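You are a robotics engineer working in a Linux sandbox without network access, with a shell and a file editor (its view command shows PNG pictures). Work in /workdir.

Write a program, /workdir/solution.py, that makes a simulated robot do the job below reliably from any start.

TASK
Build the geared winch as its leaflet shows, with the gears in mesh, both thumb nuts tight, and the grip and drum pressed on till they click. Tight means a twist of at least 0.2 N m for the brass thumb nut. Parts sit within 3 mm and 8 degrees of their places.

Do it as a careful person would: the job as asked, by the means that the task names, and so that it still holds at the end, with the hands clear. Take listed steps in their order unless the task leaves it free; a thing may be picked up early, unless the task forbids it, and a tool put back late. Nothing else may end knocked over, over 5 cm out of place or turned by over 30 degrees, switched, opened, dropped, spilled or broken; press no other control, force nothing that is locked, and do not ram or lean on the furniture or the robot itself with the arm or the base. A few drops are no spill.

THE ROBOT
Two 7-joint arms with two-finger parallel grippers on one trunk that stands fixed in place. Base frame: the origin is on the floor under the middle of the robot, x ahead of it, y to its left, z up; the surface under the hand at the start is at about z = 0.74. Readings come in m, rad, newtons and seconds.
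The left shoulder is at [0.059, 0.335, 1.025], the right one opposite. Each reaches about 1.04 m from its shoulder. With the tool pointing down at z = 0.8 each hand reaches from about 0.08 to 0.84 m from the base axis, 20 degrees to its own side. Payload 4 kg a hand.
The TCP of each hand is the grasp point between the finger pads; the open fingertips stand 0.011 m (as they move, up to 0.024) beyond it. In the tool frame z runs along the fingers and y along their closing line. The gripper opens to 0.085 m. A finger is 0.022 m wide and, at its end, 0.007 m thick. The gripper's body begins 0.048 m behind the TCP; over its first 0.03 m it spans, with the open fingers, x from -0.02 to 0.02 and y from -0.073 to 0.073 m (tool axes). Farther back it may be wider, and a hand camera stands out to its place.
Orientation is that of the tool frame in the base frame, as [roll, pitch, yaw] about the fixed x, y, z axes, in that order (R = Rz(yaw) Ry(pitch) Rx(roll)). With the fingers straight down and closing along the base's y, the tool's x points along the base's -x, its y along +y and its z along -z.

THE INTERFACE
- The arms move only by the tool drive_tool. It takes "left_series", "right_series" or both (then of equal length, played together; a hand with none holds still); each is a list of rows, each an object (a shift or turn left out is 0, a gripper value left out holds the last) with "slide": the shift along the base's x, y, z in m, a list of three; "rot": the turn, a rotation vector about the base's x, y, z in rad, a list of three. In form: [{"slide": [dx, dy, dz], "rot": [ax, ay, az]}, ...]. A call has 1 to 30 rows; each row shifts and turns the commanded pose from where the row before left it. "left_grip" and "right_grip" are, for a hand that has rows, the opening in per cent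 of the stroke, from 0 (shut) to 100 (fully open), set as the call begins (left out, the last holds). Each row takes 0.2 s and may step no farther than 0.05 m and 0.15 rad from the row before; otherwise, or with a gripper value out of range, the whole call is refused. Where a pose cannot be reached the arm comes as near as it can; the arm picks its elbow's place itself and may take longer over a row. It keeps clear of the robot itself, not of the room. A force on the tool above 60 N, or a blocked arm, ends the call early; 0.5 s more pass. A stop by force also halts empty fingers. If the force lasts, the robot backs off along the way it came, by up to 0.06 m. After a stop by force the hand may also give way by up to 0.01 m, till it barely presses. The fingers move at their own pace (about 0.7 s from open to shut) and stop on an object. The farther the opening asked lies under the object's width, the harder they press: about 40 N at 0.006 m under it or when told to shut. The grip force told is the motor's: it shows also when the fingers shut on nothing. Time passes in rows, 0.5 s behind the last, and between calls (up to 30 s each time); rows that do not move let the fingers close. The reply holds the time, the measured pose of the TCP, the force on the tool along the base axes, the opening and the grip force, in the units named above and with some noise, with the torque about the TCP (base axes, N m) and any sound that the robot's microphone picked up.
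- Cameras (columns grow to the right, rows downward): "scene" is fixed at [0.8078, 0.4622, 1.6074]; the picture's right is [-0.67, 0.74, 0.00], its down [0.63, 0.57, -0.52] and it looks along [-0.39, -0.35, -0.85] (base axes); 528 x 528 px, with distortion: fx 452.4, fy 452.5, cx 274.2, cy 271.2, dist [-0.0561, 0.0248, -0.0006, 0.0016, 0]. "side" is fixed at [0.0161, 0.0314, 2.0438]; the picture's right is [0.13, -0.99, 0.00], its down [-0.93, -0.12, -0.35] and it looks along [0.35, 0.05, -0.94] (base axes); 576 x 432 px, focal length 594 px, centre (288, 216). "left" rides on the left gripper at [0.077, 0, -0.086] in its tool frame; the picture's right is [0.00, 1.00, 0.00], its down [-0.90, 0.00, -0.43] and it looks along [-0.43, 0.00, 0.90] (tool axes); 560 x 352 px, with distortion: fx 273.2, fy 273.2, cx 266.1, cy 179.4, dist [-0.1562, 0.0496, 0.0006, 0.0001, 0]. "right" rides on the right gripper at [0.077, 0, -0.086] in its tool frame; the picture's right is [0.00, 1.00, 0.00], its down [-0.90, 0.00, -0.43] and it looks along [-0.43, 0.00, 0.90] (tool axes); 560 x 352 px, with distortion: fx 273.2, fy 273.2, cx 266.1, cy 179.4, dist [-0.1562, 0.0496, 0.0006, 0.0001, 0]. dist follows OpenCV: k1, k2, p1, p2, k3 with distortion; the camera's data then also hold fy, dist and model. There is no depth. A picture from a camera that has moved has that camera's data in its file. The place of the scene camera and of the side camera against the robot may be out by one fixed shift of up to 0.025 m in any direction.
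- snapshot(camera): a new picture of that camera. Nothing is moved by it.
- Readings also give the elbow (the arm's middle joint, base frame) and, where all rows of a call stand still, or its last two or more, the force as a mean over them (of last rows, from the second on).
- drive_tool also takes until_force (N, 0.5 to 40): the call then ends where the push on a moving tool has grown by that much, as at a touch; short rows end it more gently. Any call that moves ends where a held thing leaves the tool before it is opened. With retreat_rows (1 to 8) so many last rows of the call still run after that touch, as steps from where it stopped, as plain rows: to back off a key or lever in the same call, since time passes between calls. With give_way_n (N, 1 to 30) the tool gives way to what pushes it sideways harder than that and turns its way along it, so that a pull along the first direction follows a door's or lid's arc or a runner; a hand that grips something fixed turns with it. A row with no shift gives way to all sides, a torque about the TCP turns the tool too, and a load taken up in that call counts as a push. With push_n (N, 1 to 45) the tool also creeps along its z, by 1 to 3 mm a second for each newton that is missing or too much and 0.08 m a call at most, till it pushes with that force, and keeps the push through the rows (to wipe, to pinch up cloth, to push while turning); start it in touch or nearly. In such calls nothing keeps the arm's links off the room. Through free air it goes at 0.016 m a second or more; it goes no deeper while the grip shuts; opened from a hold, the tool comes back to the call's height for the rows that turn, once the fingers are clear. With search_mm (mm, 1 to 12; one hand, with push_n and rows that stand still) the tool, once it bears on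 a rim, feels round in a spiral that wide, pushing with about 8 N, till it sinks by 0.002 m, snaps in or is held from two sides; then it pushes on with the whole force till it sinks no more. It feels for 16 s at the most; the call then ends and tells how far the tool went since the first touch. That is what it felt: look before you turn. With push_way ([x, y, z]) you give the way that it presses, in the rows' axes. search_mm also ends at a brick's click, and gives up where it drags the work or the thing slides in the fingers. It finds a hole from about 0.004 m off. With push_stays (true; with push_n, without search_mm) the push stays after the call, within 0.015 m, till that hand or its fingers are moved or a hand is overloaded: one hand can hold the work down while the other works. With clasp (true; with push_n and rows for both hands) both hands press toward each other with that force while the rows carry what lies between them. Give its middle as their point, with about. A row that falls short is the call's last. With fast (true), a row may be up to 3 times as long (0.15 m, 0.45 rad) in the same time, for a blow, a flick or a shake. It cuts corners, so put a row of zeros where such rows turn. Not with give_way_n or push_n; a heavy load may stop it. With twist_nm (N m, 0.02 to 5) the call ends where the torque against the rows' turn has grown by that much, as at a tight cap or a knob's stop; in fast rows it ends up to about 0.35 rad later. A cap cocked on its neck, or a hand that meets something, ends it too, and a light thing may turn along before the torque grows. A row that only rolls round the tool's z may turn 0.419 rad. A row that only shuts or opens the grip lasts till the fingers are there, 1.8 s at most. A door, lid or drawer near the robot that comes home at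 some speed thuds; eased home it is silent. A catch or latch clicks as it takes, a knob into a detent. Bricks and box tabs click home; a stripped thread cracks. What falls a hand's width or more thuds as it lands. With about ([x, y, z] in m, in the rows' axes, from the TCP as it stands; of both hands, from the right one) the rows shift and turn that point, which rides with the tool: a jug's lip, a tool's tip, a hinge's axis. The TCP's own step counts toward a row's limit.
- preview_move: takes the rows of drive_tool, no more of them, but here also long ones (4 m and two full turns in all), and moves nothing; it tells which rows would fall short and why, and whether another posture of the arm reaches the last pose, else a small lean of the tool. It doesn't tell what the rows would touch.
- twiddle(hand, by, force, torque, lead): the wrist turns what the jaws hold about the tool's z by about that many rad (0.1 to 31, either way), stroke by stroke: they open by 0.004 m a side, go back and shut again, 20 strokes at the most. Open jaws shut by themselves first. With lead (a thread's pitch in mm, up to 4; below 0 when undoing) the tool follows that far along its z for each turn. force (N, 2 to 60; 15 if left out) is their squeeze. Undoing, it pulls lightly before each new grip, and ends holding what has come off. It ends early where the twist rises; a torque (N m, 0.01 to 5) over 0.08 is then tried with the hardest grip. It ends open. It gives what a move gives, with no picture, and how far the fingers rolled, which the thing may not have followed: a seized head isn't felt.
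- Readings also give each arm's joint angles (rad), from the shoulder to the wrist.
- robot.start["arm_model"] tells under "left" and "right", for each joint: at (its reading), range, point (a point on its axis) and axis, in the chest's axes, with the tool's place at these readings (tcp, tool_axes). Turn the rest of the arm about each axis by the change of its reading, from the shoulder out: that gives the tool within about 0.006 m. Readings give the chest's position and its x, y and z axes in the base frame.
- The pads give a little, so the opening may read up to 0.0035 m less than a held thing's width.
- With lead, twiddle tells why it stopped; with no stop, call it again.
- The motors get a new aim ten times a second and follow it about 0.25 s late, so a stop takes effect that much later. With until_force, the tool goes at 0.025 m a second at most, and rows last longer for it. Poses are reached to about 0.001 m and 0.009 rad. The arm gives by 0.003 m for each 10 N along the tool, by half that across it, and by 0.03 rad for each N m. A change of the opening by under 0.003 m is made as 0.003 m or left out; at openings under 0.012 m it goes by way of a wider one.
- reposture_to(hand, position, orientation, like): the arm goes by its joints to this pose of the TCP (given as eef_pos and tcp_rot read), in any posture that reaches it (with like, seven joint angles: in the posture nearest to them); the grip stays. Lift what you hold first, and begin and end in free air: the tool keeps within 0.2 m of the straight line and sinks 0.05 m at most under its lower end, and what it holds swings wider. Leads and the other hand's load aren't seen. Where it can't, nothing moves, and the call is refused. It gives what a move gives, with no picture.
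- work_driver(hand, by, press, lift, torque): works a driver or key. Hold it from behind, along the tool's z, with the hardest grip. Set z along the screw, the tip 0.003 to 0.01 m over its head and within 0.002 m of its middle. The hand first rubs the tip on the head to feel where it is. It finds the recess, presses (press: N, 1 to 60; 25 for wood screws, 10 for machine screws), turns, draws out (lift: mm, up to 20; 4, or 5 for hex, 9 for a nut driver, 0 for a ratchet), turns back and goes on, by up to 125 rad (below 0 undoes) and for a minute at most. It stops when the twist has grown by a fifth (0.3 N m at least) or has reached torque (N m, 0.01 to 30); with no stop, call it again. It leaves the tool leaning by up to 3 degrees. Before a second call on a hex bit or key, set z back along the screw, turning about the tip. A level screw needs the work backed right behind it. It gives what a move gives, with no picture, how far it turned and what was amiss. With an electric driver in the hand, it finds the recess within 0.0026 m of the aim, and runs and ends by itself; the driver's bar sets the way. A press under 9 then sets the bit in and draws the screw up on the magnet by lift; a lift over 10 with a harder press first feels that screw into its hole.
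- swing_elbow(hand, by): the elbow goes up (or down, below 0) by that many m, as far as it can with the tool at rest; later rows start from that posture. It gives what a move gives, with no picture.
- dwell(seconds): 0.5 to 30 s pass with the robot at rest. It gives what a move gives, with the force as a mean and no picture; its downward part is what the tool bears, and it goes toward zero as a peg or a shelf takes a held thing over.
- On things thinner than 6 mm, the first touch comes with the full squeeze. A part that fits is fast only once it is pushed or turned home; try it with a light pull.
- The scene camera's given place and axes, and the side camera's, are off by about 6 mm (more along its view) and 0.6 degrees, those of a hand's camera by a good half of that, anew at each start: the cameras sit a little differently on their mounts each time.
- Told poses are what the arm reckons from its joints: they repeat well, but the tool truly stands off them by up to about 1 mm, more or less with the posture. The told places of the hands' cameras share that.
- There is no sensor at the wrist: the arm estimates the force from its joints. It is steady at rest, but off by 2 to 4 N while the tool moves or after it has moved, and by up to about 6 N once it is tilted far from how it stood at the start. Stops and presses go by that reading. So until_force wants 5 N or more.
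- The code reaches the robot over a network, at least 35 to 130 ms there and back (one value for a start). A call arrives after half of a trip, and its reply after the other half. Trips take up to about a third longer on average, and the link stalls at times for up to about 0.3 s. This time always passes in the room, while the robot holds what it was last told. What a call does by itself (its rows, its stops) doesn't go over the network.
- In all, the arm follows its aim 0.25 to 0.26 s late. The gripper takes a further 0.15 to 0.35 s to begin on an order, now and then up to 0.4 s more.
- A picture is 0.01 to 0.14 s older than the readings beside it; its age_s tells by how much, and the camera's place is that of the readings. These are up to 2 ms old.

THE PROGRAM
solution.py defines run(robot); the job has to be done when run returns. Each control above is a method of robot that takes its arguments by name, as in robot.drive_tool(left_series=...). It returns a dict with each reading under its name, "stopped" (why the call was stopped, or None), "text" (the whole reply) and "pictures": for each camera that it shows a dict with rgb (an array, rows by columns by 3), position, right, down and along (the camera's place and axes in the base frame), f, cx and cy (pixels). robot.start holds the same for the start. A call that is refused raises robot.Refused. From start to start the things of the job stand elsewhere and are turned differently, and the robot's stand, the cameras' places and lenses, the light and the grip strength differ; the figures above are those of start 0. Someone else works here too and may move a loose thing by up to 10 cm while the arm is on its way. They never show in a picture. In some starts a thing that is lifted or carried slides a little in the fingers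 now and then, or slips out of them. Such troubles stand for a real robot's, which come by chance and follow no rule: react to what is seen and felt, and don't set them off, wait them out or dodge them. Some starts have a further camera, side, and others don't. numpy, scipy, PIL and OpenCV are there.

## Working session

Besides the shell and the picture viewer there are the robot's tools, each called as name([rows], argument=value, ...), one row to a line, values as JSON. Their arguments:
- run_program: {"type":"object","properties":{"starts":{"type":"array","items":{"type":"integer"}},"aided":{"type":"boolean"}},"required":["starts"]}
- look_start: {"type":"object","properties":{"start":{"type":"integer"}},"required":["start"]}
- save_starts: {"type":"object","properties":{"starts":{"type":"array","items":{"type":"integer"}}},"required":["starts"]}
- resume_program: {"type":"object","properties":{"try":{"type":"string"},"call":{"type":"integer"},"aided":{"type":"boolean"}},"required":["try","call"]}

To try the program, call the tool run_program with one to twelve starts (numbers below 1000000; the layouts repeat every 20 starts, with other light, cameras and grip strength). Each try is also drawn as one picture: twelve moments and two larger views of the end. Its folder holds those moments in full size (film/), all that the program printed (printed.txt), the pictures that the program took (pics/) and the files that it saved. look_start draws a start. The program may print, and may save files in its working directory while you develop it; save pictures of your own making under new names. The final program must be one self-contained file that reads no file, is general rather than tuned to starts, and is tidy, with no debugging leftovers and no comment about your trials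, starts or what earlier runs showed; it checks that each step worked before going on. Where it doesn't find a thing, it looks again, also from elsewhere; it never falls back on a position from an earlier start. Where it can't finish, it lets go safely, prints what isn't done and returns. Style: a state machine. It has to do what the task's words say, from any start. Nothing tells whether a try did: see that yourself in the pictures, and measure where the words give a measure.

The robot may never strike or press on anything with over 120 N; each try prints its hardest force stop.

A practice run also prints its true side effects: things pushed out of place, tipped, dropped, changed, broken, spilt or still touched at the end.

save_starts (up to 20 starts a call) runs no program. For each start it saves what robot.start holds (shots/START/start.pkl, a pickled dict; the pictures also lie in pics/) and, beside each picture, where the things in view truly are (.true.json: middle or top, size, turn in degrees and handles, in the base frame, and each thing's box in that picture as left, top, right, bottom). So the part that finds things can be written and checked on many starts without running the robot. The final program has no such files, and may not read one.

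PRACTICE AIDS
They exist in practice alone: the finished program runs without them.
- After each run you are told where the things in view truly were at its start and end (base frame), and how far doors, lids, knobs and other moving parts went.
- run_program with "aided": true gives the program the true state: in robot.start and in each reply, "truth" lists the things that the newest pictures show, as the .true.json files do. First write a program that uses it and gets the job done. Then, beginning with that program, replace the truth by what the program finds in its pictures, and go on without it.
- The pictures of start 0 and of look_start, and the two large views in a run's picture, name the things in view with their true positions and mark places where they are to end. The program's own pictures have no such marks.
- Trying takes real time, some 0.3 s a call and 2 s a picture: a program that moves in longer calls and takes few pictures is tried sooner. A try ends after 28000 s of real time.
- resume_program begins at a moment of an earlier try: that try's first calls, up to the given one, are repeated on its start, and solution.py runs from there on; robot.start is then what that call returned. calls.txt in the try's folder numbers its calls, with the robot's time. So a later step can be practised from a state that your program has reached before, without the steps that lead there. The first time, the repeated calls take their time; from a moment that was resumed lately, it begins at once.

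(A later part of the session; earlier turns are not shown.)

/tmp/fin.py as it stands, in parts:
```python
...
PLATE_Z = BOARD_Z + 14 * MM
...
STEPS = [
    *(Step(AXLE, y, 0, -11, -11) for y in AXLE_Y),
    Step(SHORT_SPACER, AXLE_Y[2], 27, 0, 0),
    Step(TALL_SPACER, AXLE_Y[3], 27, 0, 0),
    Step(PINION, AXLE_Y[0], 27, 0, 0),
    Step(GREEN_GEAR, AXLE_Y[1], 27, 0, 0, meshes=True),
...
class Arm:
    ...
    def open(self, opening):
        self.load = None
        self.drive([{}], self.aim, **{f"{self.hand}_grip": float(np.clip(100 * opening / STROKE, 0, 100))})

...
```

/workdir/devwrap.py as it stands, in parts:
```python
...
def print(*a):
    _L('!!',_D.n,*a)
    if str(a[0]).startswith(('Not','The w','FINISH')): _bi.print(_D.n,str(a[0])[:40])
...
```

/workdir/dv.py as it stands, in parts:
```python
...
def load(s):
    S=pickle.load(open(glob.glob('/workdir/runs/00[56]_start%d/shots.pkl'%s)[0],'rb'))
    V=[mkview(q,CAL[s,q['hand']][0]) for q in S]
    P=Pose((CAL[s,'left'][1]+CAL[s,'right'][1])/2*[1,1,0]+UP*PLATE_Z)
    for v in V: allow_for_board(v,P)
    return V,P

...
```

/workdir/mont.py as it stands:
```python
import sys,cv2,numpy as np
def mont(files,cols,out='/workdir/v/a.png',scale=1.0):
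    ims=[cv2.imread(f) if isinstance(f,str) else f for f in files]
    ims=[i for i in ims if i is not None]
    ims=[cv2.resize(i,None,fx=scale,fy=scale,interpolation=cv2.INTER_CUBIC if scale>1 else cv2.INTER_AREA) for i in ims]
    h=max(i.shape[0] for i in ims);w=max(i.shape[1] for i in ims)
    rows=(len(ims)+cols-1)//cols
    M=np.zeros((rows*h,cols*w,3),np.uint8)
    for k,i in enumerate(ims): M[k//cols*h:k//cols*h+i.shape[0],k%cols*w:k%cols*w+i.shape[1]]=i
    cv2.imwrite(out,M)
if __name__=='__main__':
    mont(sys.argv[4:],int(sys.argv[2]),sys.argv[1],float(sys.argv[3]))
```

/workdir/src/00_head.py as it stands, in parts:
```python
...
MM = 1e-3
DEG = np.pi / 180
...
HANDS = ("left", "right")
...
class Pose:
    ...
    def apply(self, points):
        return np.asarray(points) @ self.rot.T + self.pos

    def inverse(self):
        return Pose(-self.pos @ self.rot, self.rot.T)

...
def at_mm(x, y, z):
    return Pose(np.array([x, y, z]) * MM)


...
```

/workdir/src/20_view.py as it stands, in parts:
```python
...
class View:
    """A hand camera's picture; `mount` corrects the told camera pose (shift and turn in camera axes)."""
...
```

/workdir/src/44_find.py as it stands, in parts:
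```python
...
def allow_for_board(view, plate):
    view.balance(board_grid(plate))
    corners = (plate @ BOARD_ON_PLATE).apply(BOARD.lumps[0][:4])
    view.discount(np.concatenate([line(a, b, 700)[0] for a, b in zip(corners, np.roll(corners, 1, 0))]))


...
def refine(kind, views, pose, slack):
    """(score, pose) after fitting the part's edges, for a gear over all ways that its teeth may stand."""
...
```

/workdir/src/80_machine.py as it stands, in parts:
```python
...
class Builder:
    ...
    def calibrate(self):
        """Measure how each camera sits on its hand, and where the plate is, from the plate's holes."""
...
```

run_program(starts=[210,211,212,213,214,215,216,217,218,219])

```text
start 210: the program ran to its end; ended at 1930 s after 599 calls; force stops 0; side effects: none; picture: runs/026_start210/film.png
truly, at the start (base frame, m): steel axle middle [0.41, 0.181, 0.768], turned -90.0 degrees; steel axle middle [0.41, 0.147, 0.768], turned -90.0 degrees; steel axle middle [0.41, 0.113, 0.768], turned -90.0 degrees; steel axle middle [0.41, 0.079, 0.768], turned -90.0 degrees; short spacer middle [0.367, 0.022, 0.753], turned -21.0 degrees; tall spacer middle [0.539, 0.261, 0.758], turned 67.0 degrees; red drive pinion middle [0.633, -0.164, 0.774], turned -60.0 degrees; green double gear middle [0.592, -0.439, 0.757], turned 163.0 degrees; blue double gear middle [0.377, -0.279, 0.757], turned -109.0 degrees; yellow output gear middle [0.472, -0.299, 0.765], turned -46.0 degrees; bridge pillar middle [0.674, 0.18, 0.749], turned 82.0 degrees; bridge pillar middle [0.619, 0.309, 0.754], turned -47.0 degrees; winch bridge middle [0.415, -0.085, 0.761], turned -90.0 degrees; brass thumb nut middle [0.472, 0.263, 0.755], turned 167.0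 degrees; brass thumb nut middle [0.652, 0.257, 0.755], turned 28.0 degrees; red drive grip middle [0.527, -0.418, 0.757], turned -110.0 degrees
truly, at the end (base frame, m): steel axle middle [0.546, -0.139, 0.771], turned -159.0 degrees; steel axle middle [0.545, -0.103, 0.771], turned 91.0 degrees; steel axle middle [0.545, -0.066, 0.771], turned 91.0 degrees; steel axle middle [0.545, -0.03, 0.771], turned 94.0 degrees; short spacer middle [0.545, -0.103, 0.767], turned 55.0 degrees; tall spacer middle [0.545, -0.139, 0.772], turned 22.0 degrees; red drive pinion middle [0.545, -0.03, 0.788], turned -59.0 degrees; green double gear middle [0.545, -0.066, 0.771], turned 165.0 degrees; blue double gear middle [0.545, -0.102, 0.78], turned -111.0 degrees; yellow output gear middle [0.546, -0.139, 0.797], turned -48.0 degrees; bridge pillar middle [0.545, 0.016, 0.777], turned -119.0 degrees; bridge pillar middle [0.545, -0.184, 0.777], turned -47.0 degrees; winch bridge middle [0.545, -0.084, 0.795], turned 90.0 degrees; brass thumb nut middle [0.545, 0.016, 0.805], turned 153.0 degrees; brass thumb nut middle [0.545, -0.184, 0.805], turned 10.0 degrees; red drive grip middle [0.545, -0.03, 0.813], turned -109.0 degrees
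CARRY: the axle has left the fingers
The winch is built.

start 211: the program ran to its end; ended at 2008 s after 642 calls; force stops 0; side effects: none; picture: runs/026_start211/film.png
truly, at the start (base frame, m): steel axle middle [0.31, 0.181, 0.768], turned -90.0 degrees; steel axle middle [0.31, 0.147, 0.768], turned -90.0 degrees; steel axle middle [0.31, 0.113, 0.768], turned -90.0 degrees; steel axle middle [0.31, 0.079, 0.768], turned -90.0 degrees; short spacer middle [0.411, 0.219, 0.753], turned -158.0 degrees; tall spacer middle [0.343, 0.101, 0.758], turned -14.0 degrees; red drive pinion middle [0.516, -0.223, 0.774], turned 94.0 degrees; green double gear middle [0.61, -0.368, 0.748], turned -10.0 degrees; blue double gear middle [0.381, -0.266, 0.757], turned 25.0 degrees; yellow output gear middle [0.226, -0.08, 0.761], turned -47.0 degrees; bridge pillar middle [0.5, 0.136, 0.763], turned -153.0 degrees; bridge pillar middle [0.532, 0.065, 0.763], turned -151.0 degrees; winch bridge middle [0.315, -0.085, 0.761], turned -90.0 degrees; brass thumb nut middle [0.397, 0.308, 0.752], turned -179.0 degrees; brass thumb nut middle [0.516, 0.192, 0.755], turned 149.0 degrees; red drive grip middle [0.454, -0.32, 0.757], turned 121.0 degrees
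truly, at the end (base frame, m): steel axle middle [0.445, -0.139, 0.771], turned -90.0 degrees; steel axle middle [0.445, -0.103, 0.771], turned -90.0 degrees; short spacer middle [0.445, -0.102, 0.767], turned -133.0 degrees; tall spacer middle [0.445, -0.139, 0.772], turned -104.0 degrees; red drive pinion middle [0.445, -0.029, 0.788], turned 149.0 degrees; green double gear middle [0.445, -0.065, 0.771], turned -15.0 degrees; blue double gear middle [0.445, -0.103, 0.78], turned 23.0 degrees; yellow output gear middle [0.445, -0.139, 0.797], turned -101.0 degrees; bridge pillar middle [0.445, -0.184, 0.777], turned -153.0 degrees; bridge pillar middle [0.445, 0.016, 0.777], turned -151.0 degrees; winch bridge middle [0.445, -0.084, 0.795], turned 90.0 degrees; brass thumb nut middle [0.445, -0.184, 0.805], turned 30.0 degrees; brass thumb nut middle [0.445, 0.016, 0.805], turned 134.0 degrees; red drive grip middle [0.445, -0.029, 0.813], turned 121.0 degrees; yellow winding drum middle [0.445, -0.139, 0.816], turned 157.0 degrees; winch parts board middle [0.4, -0.085, 0.751], turned -90.0 degrees
PICK: the fingers did not get the short spacer
CARRY: the thumb nut has left the fingers
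The winch is built.

start 212: the program ran to its end; ended at 1784 s after 559 calls; force stops 0; side effects: none; picture: runs/026_start212/film.png
truly, at the start (base frame, m): steel axle middle [0.46, 0.181, 0.768], turned -90.0 degrees; steel axle middle [0.46, 0.147, 0.768], turned -90.0 degrees; steel axle middle [0.46, 0.113, 0.768], turned -90.0 degrees; steel axle middle [0.46, 0.079, 0.768], turned -90.0 degrees; short spacer middle [0.503, 0.31, 0.748], turned 180.0 degrees; tall spacer middle [0.403, 0.247, 0.758], turned 131.0 degrees; red drive pinion middle [0.673, -0.199, 0.774], turned 82.0 degrees; green double gear middle [0.722, -0.375, 0.754], turned -115.0 degrees; blue double gear middle [0.387, -0.288, 0.755], turned -95.0 degrees; yellow output gear middle [0.379, -0.387, 0.761], turned -125.0 degrees; bridge pillar middle [0.679, 0.127, 0.763], turned 74.0 degrees; bridge pillar middle [0.667, -0.069, 0.763], turned -31.0 degrees; winch bridge middle [0.465, -0.085, 0.761], turned -90.0 degrees; brass thumb nut middle [0.398, 0.075, 0.755], turned -135.0 degrees; brass thumb nut middle [0.7, 0.177, 0.755], turned -147.0 degrees; red drive grip middle [0.41, -0.019, 0.757], turned 19.0 degrees
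truly, at the end (base frame, m): short spacer middle [0.595, -0.103, 0.767], turned 108.0 degrees; tall spacer middle [0.596, -0.139, 0.772], turned 145.0 degrees; red drive pinion middle [0.595, -0.029, 0.788], turned 76.0 degrees; green double gear middle [0.595, -0.066, 0.771], turned -52.0 degrees; blue double gear middle [0.595, -0.102, 0.78], turned -17.0 degrees; yellow output gear middle [0.596, -0.139, 0.797], turned -80.0 degrees; bridge pillar middle [0.595, -0.184, 0.777], turned 74.0 degrees; bridge pillar middle [0.595, 0.016, 0.777], turned -30.0 degrees; winch bridge middle [0.595, -0.084, 0.795], turned -90.0 degrees; brass thumb nut middle [0.595, -0.184, 0.805], turned -153.0 degrees; brass thumb nut middle [0.595, 0.016, 0.805], turned -165.0 degrees; red drive grip middle [0.595, -0.029, 0.813], turned 64.0 degrees; yellow winding drum middle [0.596, -0.139, 0.816], turned 162.0 degrees
The winch is built.

start 213: the program ran to its end; ended at 1765 s after 540 calls; force stops 0; side effects: none; picture: runs/026_start213/film.png
truly, at the start (base frame, m): steel axle middle [0.46, 0.231, 0.768], turned -90.0 degrees; steel axle middle [0.46, 0.197, 0.768], turned -90.0 degrees; steel axle middle [0.46, 0.163, 0.768], turned -90.0 degrees; steel axle middle [0.46, 0.129, 0.768], turned -90.0 degrees; short spacer middle [0.513, 0.085, 0.753], turned -104.0 degrees; tall spacer middle [0.415, 0.277, 0.758], turned -24.0 degrees; red drive pinion middle [0.697, 0.022, 0.774], turned -89.0 degrees; green double gear middle [0.678, -0.209, 0.757], turned 142.0 degrees; blue double gear middle [0.522, -0.344, 0.757], turned 76.0 degrees; yellow output gear middle [0.612, -0.333, 0.765], turned 106.0 degrees; bridge pillar middle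 [0.646, 0.246, 0.763], turned -92.0 degrees; bridge pillar middle [0.667, 0.06, 0.763], turned -99.0 degrees; winch bridge middle [0.465, -0.035, 0.761], turned -90.0 degrees; brass thumb nut middle [0.532, 0.342, 0.755], turned -74.0 degrees; brass thumb nut middle [0.697, 0.24, 0.755], turned -104.0 degrees; red drive grip middle [0.399, 0.003, 0.757], turned -86.0 degrees
truly, at the end (base frame, m): steel axle middle [0.595, -0.09, 0.771], turned 89.0 degrees; steel axle middle [0.595, -0.053, 0.771], turned 90.0 degrees; steel axle middle [0.595, -0.016, 0.771], turned 96.0 degrees; steel axle middle [0.595, 0.02, 0.771], turned 90.0 degrees; short spacer middle [0.594, -0.053, 0.767], turned -163.0 degrees; tall spacer middle [0.595, -0.09, 0.772], turned -22.0 degrees; red drive pinion middle [0.595, 0.021, 0.788], turned -89.0 degrees; green double gear middle [0.594, -0.016, 0.771], turned 135.0 degrees; blue double gear middle [0.595, -0.053, 0.78], turned 84.0 degrees; yellow output gear middle [0.596, -0.09, 0.797], turned 109.0 degrees; bridge pillar middle [0.596, -0.135, 0.777], turned -91.0 degrees; bridge pillar middle [0.595, 0.065, 0.777], turned -176.0 degrees; winch bridge middle [0.595, -0.035, 0.795], turned -90.0 degrees; brass thumb nut middle [0.595, -0.135, 0.805], turned -88.0 degrees; brass thumb nut middle [0.595, 0.065, 0.805], turned -123.0 degrees; red drive grip middle [0.595, 0.021, 0.813], turned -85.0 degrees
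The winch is built.

start 214: the program ran to its end; ended at 1711 s after 536 calls; force stops 0; side effects: none; picture: runs/026_start214/film.png
truly, at the start (base frame, m): steel axle middle [0.41, 0.381, 0.768], turned -90.0 degrees; steel axle middle [0.41, 0.347, 0.768], turned -90.0 degrees; steel axle middle [0.41, 0.313, 0.768], turned -90.0 degrees; steel axle middle [0.41, 0.279, 0.768], turned -90.0 degrees; short spacer middle [0.469, 0.474, 0.753], turned 70.0 degrees; tall spacer middle [0.366, 0.435, 0.758], turned -169.0 degrees; red drive pinion middle [0.621, -0.071, 0.774], turned -54.0 degrees; green double gear middle [0.625, 0.134, 0.757], turned -95.0 degrees; blue double gear middle [0.562, -0.238, 0.757], turned 106.0 degrees; yellow output gear middle [0.361, -0.225, 0.765], turned 103.0 degrees; bridge pillar middle [0.63, 0.018, 0.763], turned 9.0 degrees; bridge pillar middle [0.632, 0.263, 0.763], turned 112.0 degrees; winch bridge middle [0.415, 0.115, 0.761], turned -90.0 degrees; brass thumb nut middle [0.348, 0.269, 0.755], turned -129.0 degrees; brass thumb nut middle [0.662, 0.501, 0.749], turned 66.0 degrees; red drive grip middle [0.477, -0.04, 0.757], turned -101.0 degrees
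truly, at the end (base frame, m): short spacer middle [0.545, 0.097, 0.767], turned 71.0 degrees; tall spacer middle [0.546, 0.06, 0.772], turned -169.0 degrees; red drive pinion middle [0.546, 0.17, 0.788], turned -59.0 degrees; green double gear middle [0.546, 0.134, 0.771], turned -105.0 degrees; blue double gear middle [0.545, 0.097, 0.78], turned 113.0 degrees; yellow output gear middle [0.546, 0.06, 0.797], turned 109.0 degrees; bridge pillar middle [0.546, 0.015, 0.777], turned 9.0 degrees; bridge pillar middle [0.545, 0.215, 0.777], turned 112.0 degrees; winch bridge middle [0.545, 0.115, 0.795], turned -90.0 degrees; brass thumb nut middle [0.545, 0.215, 0.805], turned -145.0 degrees; brass thumb nut middle [0.546, 0.015, 0.805], turned -83.0 degrees; red drive grip middle [0.546, 0.17, 0.813], turned -101.0 degrees; yellow winding drum middle [0.546, 0.06, 0.816], turned -47.0 degrees; winch parts board middle [0.5, 0.115, 0.751], turned -90.0 degrees; winch base middle [0.546, 0.115, 0.78], turned -90.0 degrees
The winch is built.

start 215: the program ran to its end; ended at 2142 s after 668 calls; force stops 0; side effects: none; picture: runs/026_start215/film.png
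truly, at the start (base frame, m): steel axle middle [0.41, 0.281, 0.768], turned -90.0 degrees; steel axle middle [0.41, 0.247, 0.768], turned -90.0 degrees; steel axle middle [0.41, 0.213, 0.768], turned -90.0 degrees; steel axle middle [0.41, 0.179, 0.768], turned -90.0 degrees; short spacer middle [0.362, 0.243, 0.753], turned 115.0 degrees; tall spacer middle [0.445, 0.241, 0.758], turned -170.0 degrees; red drive pinion middle [0.622, 0.127, 0.774], turned -2.0 degrees; green double gear middle [0.639, -0.108, 0.757], turned -109.0 degrees; blue double gear middle [0.336, 0.083, 0.755], turned 83.0 degrees; yellow output gear middle [0.418, -0.311, 0.765], turned 107.0 degrees; bridge pillar middle [0.652, 0.376, 0.763], turned 0.0 degrees; bridge pillar middle [0.638, 0.277, 0.763], turned 176.0 degrees; winch bridge middle [0.415, 0.015, 0.761], turned -90.0 degrees; brass thumb nut middle [0.531, 0.403, 0.751], turned 25.0 degrees; brass thumb nut middle [0.706, 0.298, 0.746], turned 118.0 degrees; red drive grip middle [0.428, -0.195, 0.757], turned -116.0 degrees
truly, at the end (base frame, m): steel axle middle [0.544, -0.041, 0.771], turned 93.0 degrees; steel axle middle [0.543, -0.004, 0.771], turned 91.0 degrees; short spacer middle [0.543, -0.004, 0.767], turned 113.0 degrees; tall spacer middle [0.544, -0.041, 0.772], turned 105.0 degrees; red drive pinion middle [0.544, 0.07, 0.788], turned -1.0 degrees; green double gear middle [0.544, 0.033, 0.771], turned -101.0 degrees; blue double gear middle [0.543, -0.004, 0.78], turned -180.0 degrees; yellow output gear middle [0.544, -0.041, 0.797], turned 109.0 degrees; bridge pillar middle [0.544, -0.085, 0.777], turned 0.0 degrees; bridge pillar middle [0.544, 0.115, 0.777], turned -180.0 degrees; winch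 bridge middle [0.544, 0.015, 0.795], turned -90.0 degrees; brass thumb nut middle [0.544, -0.086, 0.805], turned -19.0 degrees; brass thumb nut middle [0.544, 0.114, 0.805], turned 104.0 degrees; red drive grip middle [0.544, 0.07, 0.813], turned -117.0 degrees; yellow winding drum middle [0.544, -0.041, 0.816], turned 102.0 degrees
PICK: the fingers did not get the yellow output gear
CARRY: the pillar has left the fingers
INSPECT: the pillar is not on its seat
The winch is built.

start 216: the program ran to its end; ended at 1802 s after 557 calls; force stops 0; side effects: none; picture: runs/026_start216/film.png
truly, at the start (base frame, m): steel axle middle [0.31, 0.281, 0.768], turned -90.0 degrees; steel axle middle [0.31, 0.247, 0.768], turned -90.0 degrees; steel axle middle [0.31, 0.213, 0.768], turned -90.0 degrees; steel axle middle [0.31, 0.179, 0.768], turned -90.0 degrees; short spacer middle [0.231, 0.291, 0.748], turned 94.0 degrees; tall spacer middle [0.364, 0.049, 0.758], turned 153.0 degrees; red drive pinion middle [0.493, -0.299, 0.774], turned 8.0 degrees; green double gear middle [0.576, -0.296, 0.753], turned 28.0 degrees; blue double gear middle [0.247, 0.006, 0.757], turned 152.0 degrees; yellow output gear middle [0.411, -0.3, 0.765], turned 93.0 degrees; bridge pillar middle [0.532, 0.241, 0.763], turned -55.0 degrees; bridge pillar middle [0.55, 0.147, 0.763], turned 116.0 degrees; winch bridge middle [0.315, 0.015, 0.761], turned -90.0 degrees; brass thumb nut middle [0.238, 0.161, 0.751], turned 140.0 degrees; brass thumb nut middle [0.497, 0.173, 0.755], turned -51.0 degrees; red drive grip middle [0.355, -0.173, 0.757], turned 59.0 degrees
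truly, at the end (base frame, m): steel axle middle [0.445, -0.039, 0.771], turned 91.0 degrees; steel axle middle [0.445, -0.003, 0.771], turned -90.0 degrees; steel axle middle [0.445, 0.034, 0.771], turned -90.0 degrees; short spacer middle [0.445, -0.003, 0.767], turned 33.0 degrees; tall spacer middle [0.445, -0.039, 0.772], turned -147.0 degrees; red drive pinion middle [0.445, 0.07, 0.788], turned 60.0 degrees; green double gear middle [0.445, 0.034, 0.771], turned 104.0 degrees; blue double gear middle [0.445, -0.003, 0.78], turned 172.0 degrees; yellow output gear middle [0.445, -0.039, 0.797], turned 93.0 degrees; bridge pillar middle [0.445, -0.084, 0.777], turned -70.0 degrees; bridge pillar middle [0.446, 0.115, 0.777], turned 116.0 degrees; winch bridge middle [0.445, 0.016, 0.795], turned -90.0 degrees; brass thumb nut middle [0.445, -0.085, 0.805], turned -151.0 degrees; brass thumb nut middle [0.446, 0.115, 0.805], turned -69.0 degrees; red drive grip middle [0.445, 0.07, 0.813], turned 59.0 degrees; yellow winding drum middle [0.445, -0.039, 0.816], turned -87.0 degrees
The winch is built.

start 217: the program ran to its end; ended at 1753 s after 547 calls; force stops 0; side effects: none; picture: runs/026_start217/film.png
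truly, at the start (base frame, m): steel axle middle [0.36, 0.381, 0.768], turned -90.0 degrees; steel axle middle [0.36, 0.347, 0.768], turned -90.0 degrees; steel axle middle [0.36, 0.313, 0.768], turned -90.0 degrees; steel axle middle [0.36, 0.279, 0.768], turned -90.0 degrees; short spacer middle [0.4, 0.357, 0.753], turned 163.0 degrees; tall spacer middle [0.324, 0.347, 0.758], turned 155.0 degrees; red drive pinion middle [0.518, -0.219, 0.774], turned 126.0 degrees; green double gear middle [0.518, -0.064, 0.757], turned 97.0 degrees; blue double gear middle [0.426, -0.177, 0.757], turned -140.0 degrees; yellow output gear middle [0.331, -0.208, 0.765], turned -74.0 degrees; bridge pillar middle [0.531, 0.41, 0.763], turned 15.0 degrees; bridge pillar middle [0.57, 0.3, 0.763], turned -65.0 degrees; winch bridge middle [0.365, 0.115, 0.761], turned -90.0 degrees; brass thumb nut middle [0.481, 0.358, 0.755], turned 31.0 degrees; brass thumb nut middle [0.58, 0.431, 0.755], turned -164.0 degrees; red drive grip middle [0.286, 0.063, 0.754], turned -92.0 degrees
truly, at the end (base frame, m): short spacer middle [0.495, 0.097, 0.767], turned 74.0 degrees; tall spacer middle [0.495, 0.06, 0.772], turned 65.0 degrees; red drive pinion middle [0.495, 0.17, 0.788], turned -120.0 degrees; green double gear middle [0.495, 0.133, 0.771], turned 105.0 degrees; blue double gear middle [0.495, 0.096, 0.78], turned -157.0 degrees; yellow output gear middle [0.495, 0.06, 0.797], turned -72.0 degrees; bridge pillar middle [0.495, 0.015, 0.777], turned 0.0 degrees; bridge pillar middle [0.495, 0.215, 0.777], turned -109.0 degrees; winch bridge middle [0.495, 0.115, 0.795], turned 90.0 degrees; brass thumb nut middle [0.495, 0.215, 0.805], turned 13.0 degrees; brass thumb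 nut middle [0.495, 0.015, 0.805], turned 131.0 degrees; red drive grip middle [0.495, 0.17, 0.813], turned -180.0 degrees; yellow winding drum middle [0.495, 0.06, 0.816], turned -166.0 degrees; winch parts board middle [0.45, 0.115, 0.751], turned -90.0 degrees; winch base middle [0.495, 0.115, 0.78], turned -90.0 degrees
The winch is built.

start 218: the program ran to its end; ended at 1814 s after 573 calls; force stops 0; side effects: none; picture: runs/026_start218/film.png
truly, at the start (base frame, m): steel axle middle [0.41, 0.331, 0.768], turned -90.0 degrees; steel axle middle [0.41, 0.297, 0.768], turned -90.0 degrees; steel axle middle [0.41, 0.263, 0.768], turned -90.0 degrees; steel axle middle [0.41, 0.229, 0.768], turned -90.0 degrees; short spacer middle [0.377, 0.193, 0.753], turned 12.0 degrees; tall spacer middle [0.443, 0.406, 0.758], turned -163.0 degrees; red drive pinion middle [0.638, -0.075, 0.774], turned 40.0 degrees; green double gear middle [0.638, -0.255, 0.757], turned -117.0 degrees; blue double gear middle [0.49, -0.276, 0.757], turned 54.0 degrees; yellow output gear middle [0.374, -0.288, 0.765], turned -170.0 degrees; bridge pillar middle [0.633, 0.172, 0.763], turned -84.0 degrees; bridge pillar middle [0.598, 0.223, 0.763], turned 104.0 degrees; winch bridge middle [0.415, 0.065, 0.761], turned -90.0 degrees; brass thumb nut middle [0.509, 0.402, 0.755], turned 135.0 degrees; brass thumb nut middle [0.6, 0.278, 0.755], turned 9.0 degrees; red drive grip middle [0.461, 0.005, 0.757], turned -19.0 degrees
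truly, at the end (base frame, m): steel axle middle [0.545, 0.047, 0.771], turned -101.0 degrees; short spacer middle [0.545, 0.046, 0.767], turned -77.0 degrees; tall spacer middle [0.545, 0.01, 0.772], turned -163.0 degrees; red drive pinion middle [0.545, 0.12, 0.788], turned 44.0 degrees; green double gear middle [0.545, 0.083, 0.771], turned -98.0 degrees; blue double gear middle [0.545, 0.046, 0.78], turned 50.0 degrees; yellow output gear middle [0.546, 0.01, 0.797], turned -158.0 degrees; bridge pillar middle [0.545, 0.165, 0.777], turned -85.0 degrees; bridge pillar middle [0.546, -0.035, 0.777], turned 105.0 degrees; winch bridge middle [0.545, 0.064, 0.795], turned 90.0 degrees; brass thumb nut middle [0.545, -0.035, 0.805], turned 111.0 degrees; brass thumb nut middle [0.545, 0.165, 0.805], turned -21.0 degrees; red drive grip middle [0.545, 0.12, 0.813], turned 26.0 degrees; yellow winding drum middle [0.546, 0.01, 0.816], turned -15.0 degrees; winch parts board middle [0.5, 0.065, 0.751], turned -90.0 degrees
LOCATE: the pillar is not where it was
The winch is built.

start 219: the program ran to its end; ended at 1729 s after 536 calls; force stops 0; side effects: none; picture: runs/026_start219/film.png
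truly, at the start (base frame, m): steel axle middle [0.51, 0.231, 0.768], turned -90.0 degrees; steel axle middle [0.51, 0.197, 0.768], turned -90.0 degrees; steel axle middle [0.51, 0.163, 0.768], turned -90.0 degrees; steel axle middle [0.51, 0.129, 0.768], turned -90.0 degrees; short spacer middle [0.463, 0.303, 0.753], turned 176.0 degrees; tall spacer middle [0.605, 0.317, 0.758], turned 27.0 degrees; red drive pinion middle [0.75, -0.214, 0.774], turned 70.0 degrees; green double gear middle [0.683, -0.212, 0.757], turned -100.0 degrees; blue double gear middle [0.481, -0.212, 0.757], turned 27.0 degrees; yellow output gear middle [0.456, -0.127, 0.765], turned -77.0 degrees; bridge pillar middle [0.669, 0.316, 0.763], turned -49.0 degrees; bridge pillar middle [0.721, 0.201, 0.763], turned -11.0 degrees; winch bridge middle [0.515, -0.035, 0.761], turned -90.0 degrees; brass thumb nut middle [0.649, 0.168, 0.755], turned -158.0 degrees; brass thumb nut middle [0.749, 0.127, 0.755], turned -110.0 degrees; red drive grip middle [0.463, 0.085, 0.757], turned -82.0 degrees
truly, at the end (base frame, m): short spacer middle [0.646, -0.053, 0.767], turned 175.0 degrees; tall spacer middle [0.646, -0.09, 0.772], turned 27.0 degrees; red drive pinion middle [0.646, 0.021, 0.788], turned 105.0 degrees; green double gear middle [0.646, -0.016, 0.771], turned -113.0 degrees; blue double gear middle [0.646, -0.053, 0.78], turned 12.0 degrees; yellow output gear middle [0.646, -0.089, 0.797], turned -65.0 degrees; bridge pillar middle [0.646, -0.135, 0.777], turned -34.0 degrees; bridge pillar middle [0.646, 0.065, 0.777], turned -12.0 degrees; winch bridge middle [0.645, -0.034, 0.795], turned 90.0 degrees; brass thumb nut middle [0.646, 0.065, 0.805], turned -178.0 degrees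; brass thumb nut middle [0.646, -0.135, 0.805], turned -128.0 degrees; red drive grip middle [0.646, 0.021, 0.813], turned -82.0 degrees; yellow winding drum middle [0.646, -0.089, 0.816], turned -78.0 degrees
The winch is built.
```

```bash
cd /workdir; python - <<'E'
import cv2,numpy as np,glob
ims=[]
for s in range(210,220):
    f=sorted(glob.glob('runs/026_start%d/pics/*.png'%s))[-2]
    im=cv2.imread(f)[:250,40:520].copy(); cv2.putText(im,str(s),(5,20),0,0.7,(255,0,255),2); ims.append(im)
ims+= [np.zeros_like(ims[0])]*2
cv2.imwrite('v/a.png',np.vstack([np.hstack(ims[k:k+3]) for k in range(0,12,3)]))
A={210:(-59,165,-111,-48),211:(149,-15,23,-101),212:(76,-52,-17,-80),213:(-89,135,84,109),214:(-59,-105,113,109),215:(-1,-101,-180,109),216:(60,104,172,93),217:(-120,105,-157,-72),218:(44,-98,50,-158),219:(105,-113,12,-65)}
for s,a in A.items(): print(s,[ (a[k+1]+a[k]/2+7.5)%15-7.5 for k in range(3)])
E
head -5 runs/026_start210/calls.txt; grep -c . runs/026_start210/calls.txt; grep -i -E 'twiddle' runs/026_start210/calls.txt | cut -c1-250; grep -i -E 'heard|snap' runs/026_start210/calls.txt | grep -v snapshot | cut -c1-250 | head
```

```text
210 [0.5, 1.5, 1.5]
211 [-0.5, 0.5, 0.5]
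212 [1.0, 2.0, 1.5]
213 [0.5, 1.5, 1.0]
214 [0.5, 0.5, 0.5]
215 [3.5, -5.5, 4.0]
216 [-1.0, -1.0, -1.0]
217 [0.0, 0.5, -0.5]
218 [-1.0, 1.0, 2.0]
219 [-0.5, 0.5, 1.0]
1 7.4 s reposture_to
2 17.0 s reposture_to
3 17.8 s drive_tool
4 18.0 s snapshot
5 19.3 s reposture_to
598
464 1301.0 s twiddle
466 1374.3 s twiddle
468 1426.3 s twiddle
470 1439.2 s twiddle
506 1590.1 s twiddle
508 1650.7 s twiddle
510 1704.2 s twiddle
512 1717.0 s twiddle
```

View /workdir/v/a.png

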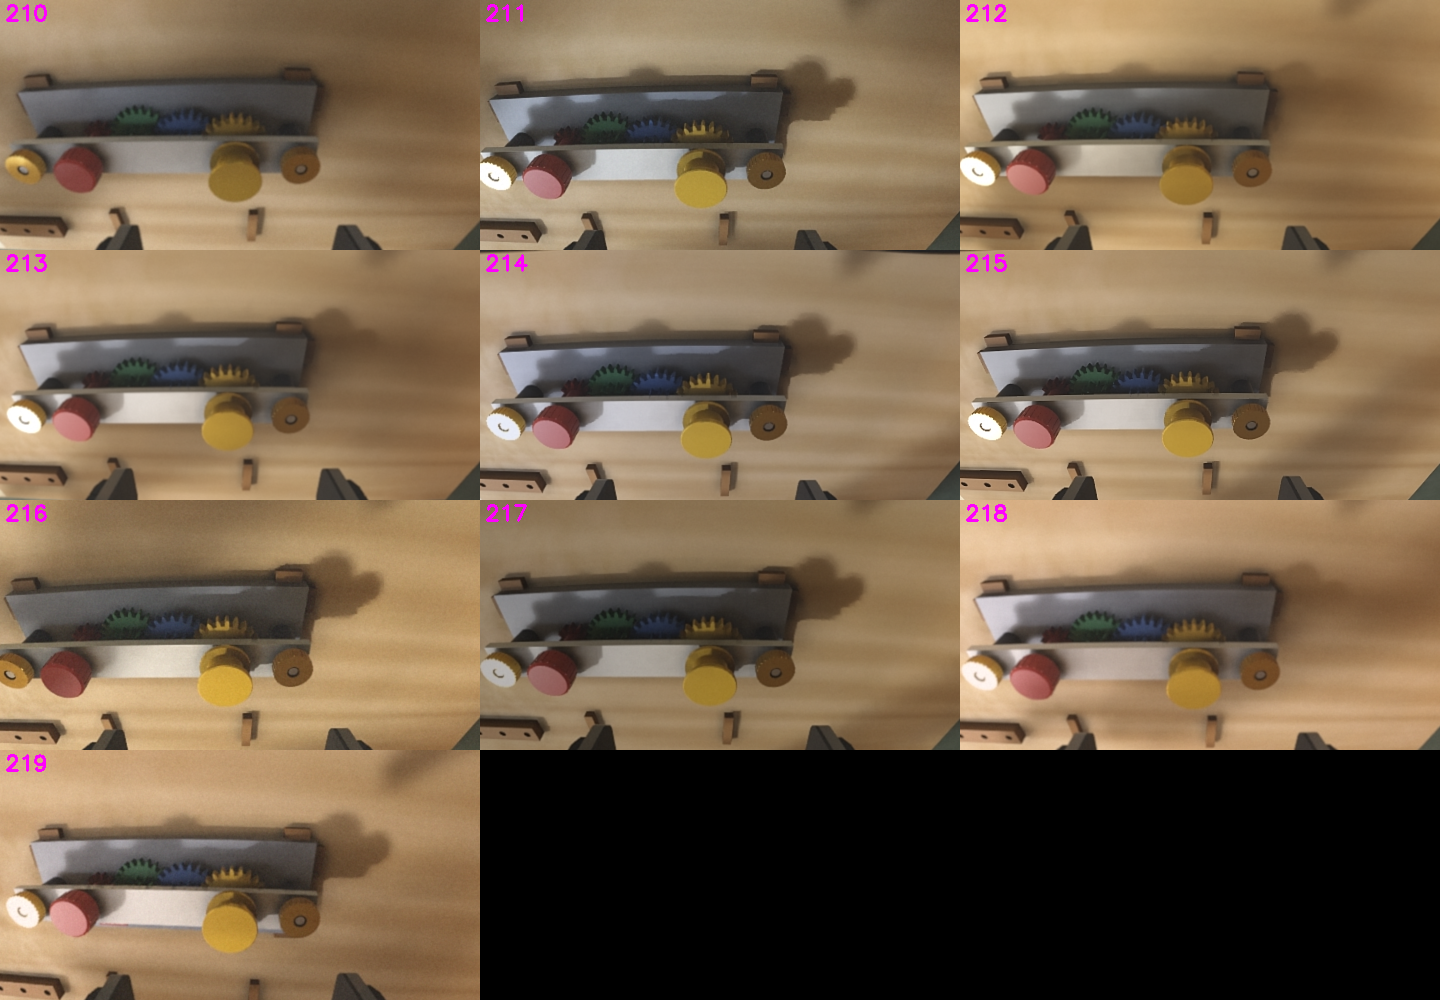

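```bash
cd /workdir; python - <<'E'
import cv2,numpy as np,glob
fs=sorted(glob.glob('runs/026_start215/pics/*.png'))
print(len(fs))
sel=[f for f in fs if 400<=int(f.split('/')[-1][:3])<=600]
ims=[]
for f in sel:
    im=cv2.resize(cv2.imread(f),None,fx=.4,fy=.4,interpolation=cv2.INTER_AREA); cv2.putText(im,f.split('/')[-1][:5],(5,15),0,0.5,(255,0,255),1); ims.append(im)
ims+=[np.zeros_like(ims[0])]*(-len(ims)%7)
cv2.imwrite('v/a.png',np.vstack([np.hstack(ims[k:k+7]) for k in range(0,len(ims),7)]))
E
```

```text
136
```

View /workdir/v/a.png

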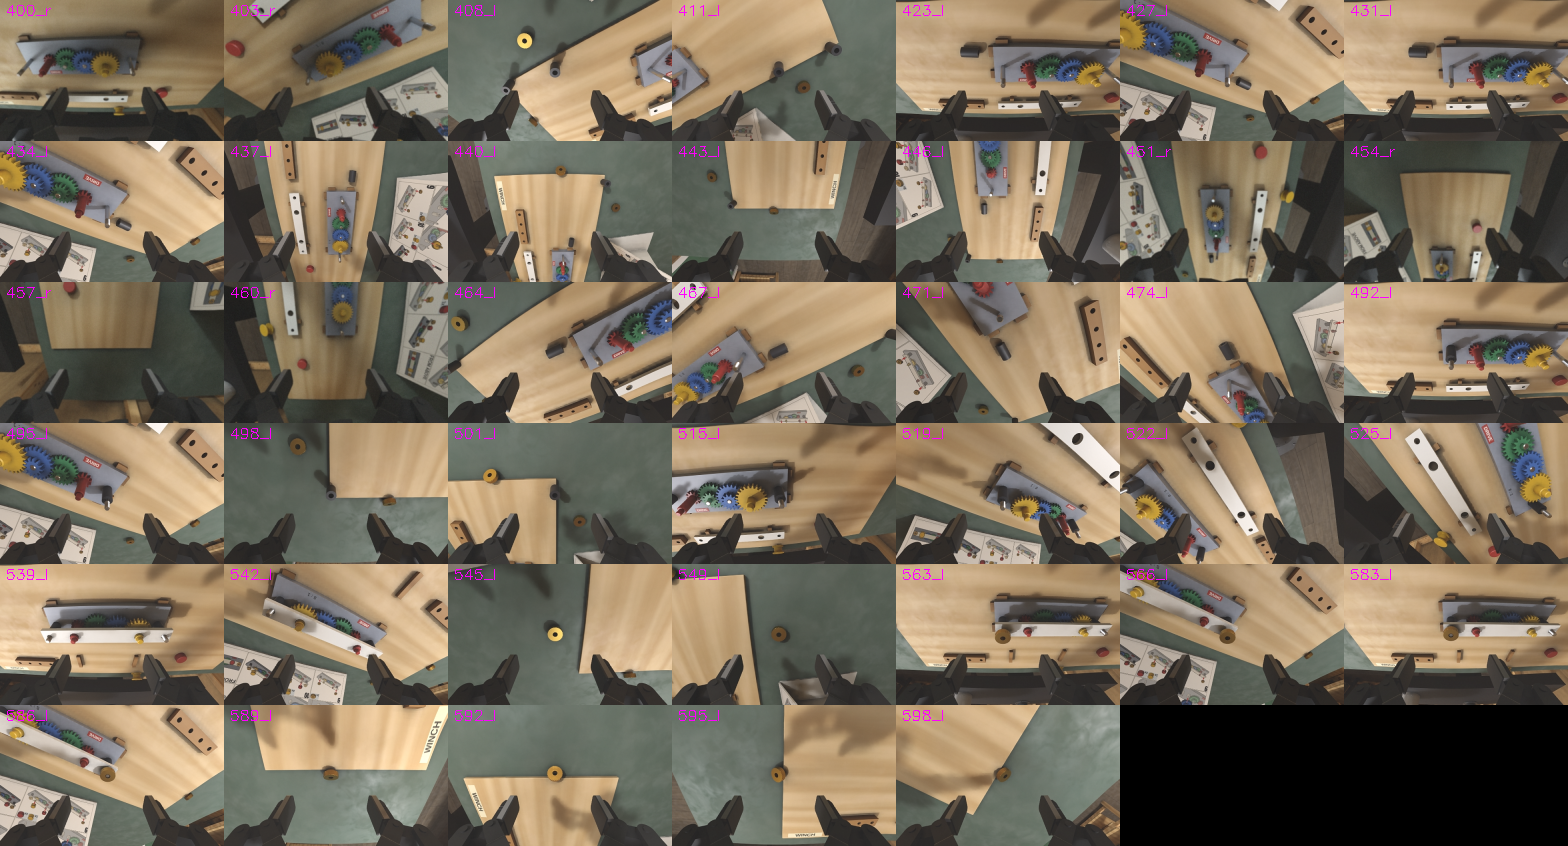

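```bash
cd /workdir; python - <<'E'
import cv2,numpy as np
def crop(n,x,y,w=190,h=120):
    im=cv2.imread('runs/026_start215/pics/%s.png'%n)[y:y+h,x:x+w].astype(np.float32)
    im=(255*(im/255)**0.75).astype(np.uint8)
    return cv2.resize(im,None,fx=4,fy=4,interpolation=cv2.INTER_CUBIC)
cv2.imwrite('v/a.png',np.vstack([np.hstack([crop('400_right',110,90),crop('492_left',370,115)]),np.hstack([crop('515_left',50,130),crop('495_left',0,45)])]))
E
```

```text
(no output)
```

View /workdir/v/a.png

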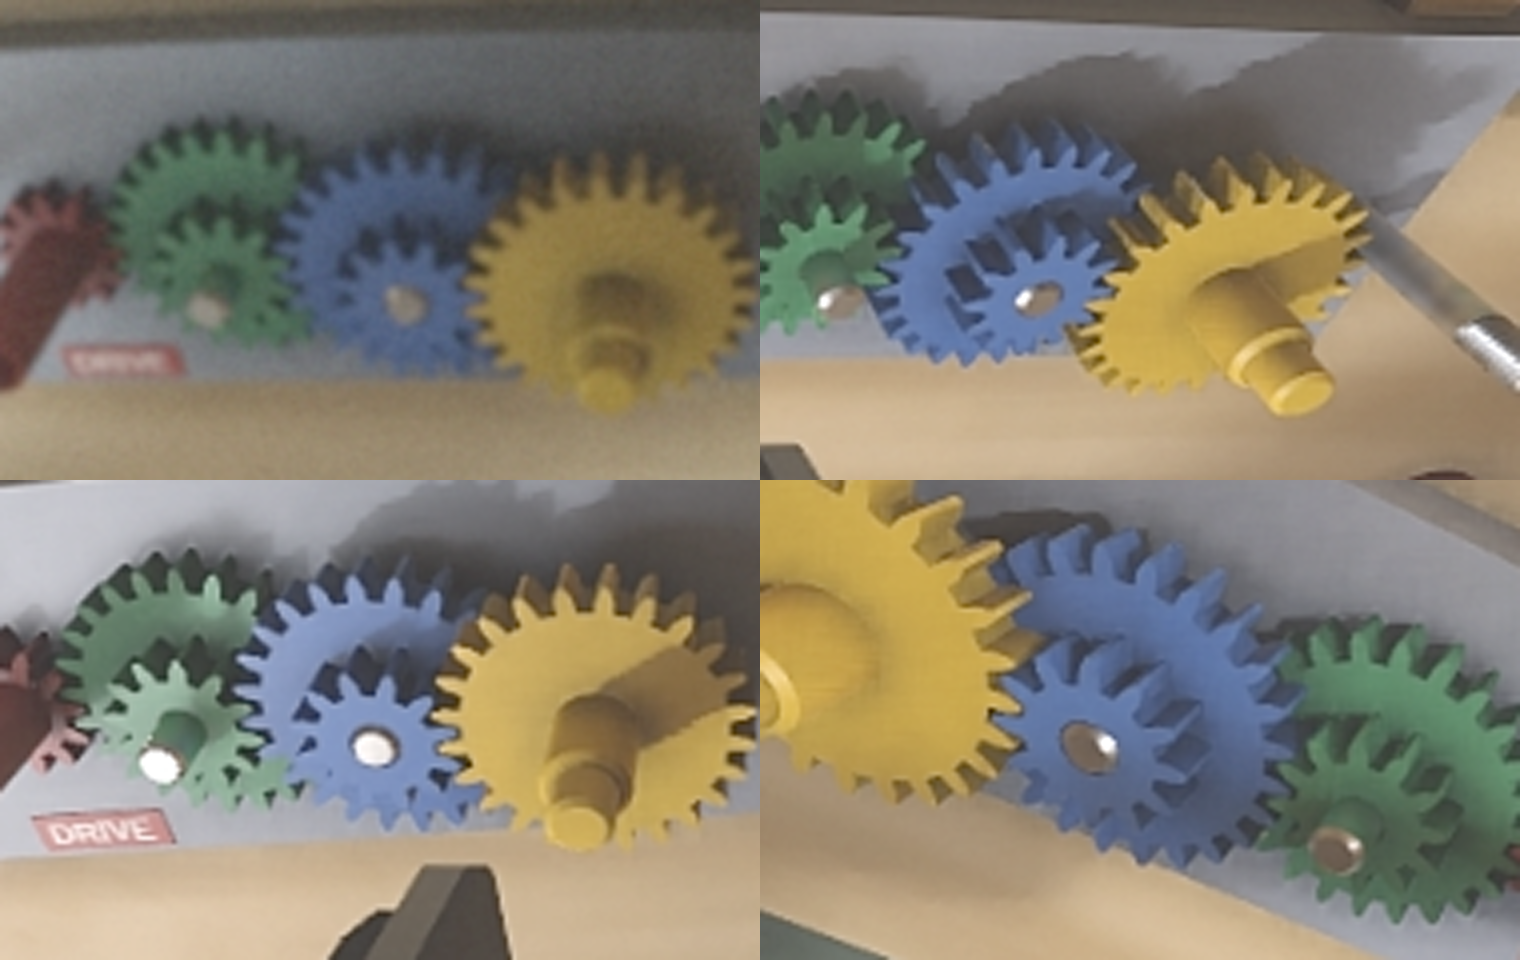

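```bash
cd /workdir; ls runs/026_start215/pics | grep png | head -20 | tr '\n' ' '; ls runs/026_start215/pics | grep png | sed -n '50,92p' | tr '\n' ' '; cat > m215.py <<'E'
from dv import *
import json
D='runs/026_start215/pics/'
def V(n,mount=np.zeros(6)):
    j=json.load(open(D+n+'.json')); j['rgb']=cv2.imread(D+n+'.png')[...,::-1].copy(); return View(j,mount)
names=sorted(f.split('/')[-1][:-4] for f in glob.glob(D+'*.png'))
plate=Pose([.545,.015,PLATE_Z]); M={}
for h in HANDS:
    ns=[n for n in names if n.endswith(h) and not n.startswith('000')][:7]
    m,p,miss=calibrate([V(n) for n in ns],plate); M[h]=(m,p); print(h,ns,miss,p.pos,p.heading/DEG)
for ns in (['400_right','403_right'],['515_left','519_left'],['539_left','542_left'],names[-2:]):
    h=ns[0].split('_')[1]; m,p=M[h]; vs=[V(n,m) for n in ns]
    for v in vs: allow_for_board(v,p)
    hd=[]
    for st in STEPS[6:10]:
        sc,po=refine(st.kind,vs,p@at_mm(0,st.y,st.rest),np.array([1*MM,1*MM,MM,0.005,0.005,0.2])); hd.append(po.heading/DEG)
        print('  ',ns[0],st.kind.name,'%.2f'%sc,(p.inverse().apply(po.pos)*1e3).round(1),round(po.heading/DEG%(360/st.kind.shape.teeth),1))
    print([round((hd[k+1]+hd[k]/2+7.5)%15-7.5,1) for k in range(3)])
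E
python m215.py
```

```text
000_left.png 000_right.png 000_scene.png 000_side.png 006_left.png 009_left.png 013_left.png 016_left.png 020_left.png 024_left.png 027_left.png 032_right.png 036_right.png 039_right.png 043_right.png 047_right.png 051_right.png 054_right.png 058_right.png 061_right.png 248_left.png 251_left.png 254_left.png 269_left.png 273_left.png 276_left.png 279_left.png 294_left.png 297_left.png 300_left.png 304_left.png 307_left.png 310_left.png 325_left.png 328_left.png 333_right.png 336_right.png 348_right.png 351_right.png 354_right.png 357_right.png 360_right.png 363_right.png 368_left.png 371_left.png 374_left.png 377_left.png 381_right.png 385_right.png 400_right.png 403_right.png 408_left.png 411_left.png 423_left.png 427_left.png 431_left.png 434_left.png 437_left.png 440_left.png 443_left.png 446_left.png 451_right.png 454_right.png left ['006_left', '009_left', '013_left', '016_left', '020_left', '024_left', '027_left'] 0.1448241132199765 [0.544 0.016 0.763] -0.031103066638601955
right ['032_right', '036_right', '039_right', '043_right', '047_right', '051_right', '054_right'] 0.22775861159462474 [0.546 0.015 0.762] -0.13978710169567052
   400_right red pinion 0.62 [-0.5 54.7 -0. ] 29.0
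   400_right green double gear 0.61 [-0.2 18.  -0. ] 14.8
   400_right blue double gear 0.69 [  0.2 -18.6   9. ] 7.1
   400_right yellow output gear 0.65 [  0.2 -54.3  18. ] 11.0
[np.float64(-0.7), np.float64(-0.6), np.float64(-0.4)]
   515_left red pinion 0.82 [-0.2 54.7 -0.3] 28.6
   515_left green double gear 0.71 [ 0.1 18.   0. ] 14.7
   515_left blue double gear 0.83 [  0.4 -18.6   9.1] 7.0
   515_left yellow output gear 1.02 [  0.6 -54.3  18.1] 11.1
[np.float64(-1.0), np.float64(-0.6), np.float64(-0.4)]
   539_left red pinion 0.47 [-0.3 54.9  0.3] 29.7
   539_left green double gear 0.32 [ 0.1 18.5 -0.3] 14.8
   539_left blue double gear 0.27 [  0.2 -18.2   8.7] 21.5
   539_left yellow output gear 0.52 [  0.5 -54.   18.1] 10.6
[np.float64(-0.4), np.float64(-1.1), np.float64(6.4)]
   723_left red pinion 0.20 [-0.9 54.2 -0. ] 28.7
   723_left green double gear 0.33 [-0.7 17.5  0.1] 3.6
   723_left blue double gear 0.30 [ -2.  -19.2   9.1] 15.3
   723_left yellow output gear 0.32 [ -0.3 -55.8  17.9] 3.5
[np.float64(3.0), np.float64(2.1), np.float64(-3.9)]
```

```bash
cd /workdir; rm -rf src_bak7; cp -r src src_bak7; cp solution.py final_v1.py; cmp solution.py runs/026_start210/solution.py && echo same; df -h /workdir | tail -1
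```

```text
same
/dev/vda        252G  9.6G   72G  12% /
```

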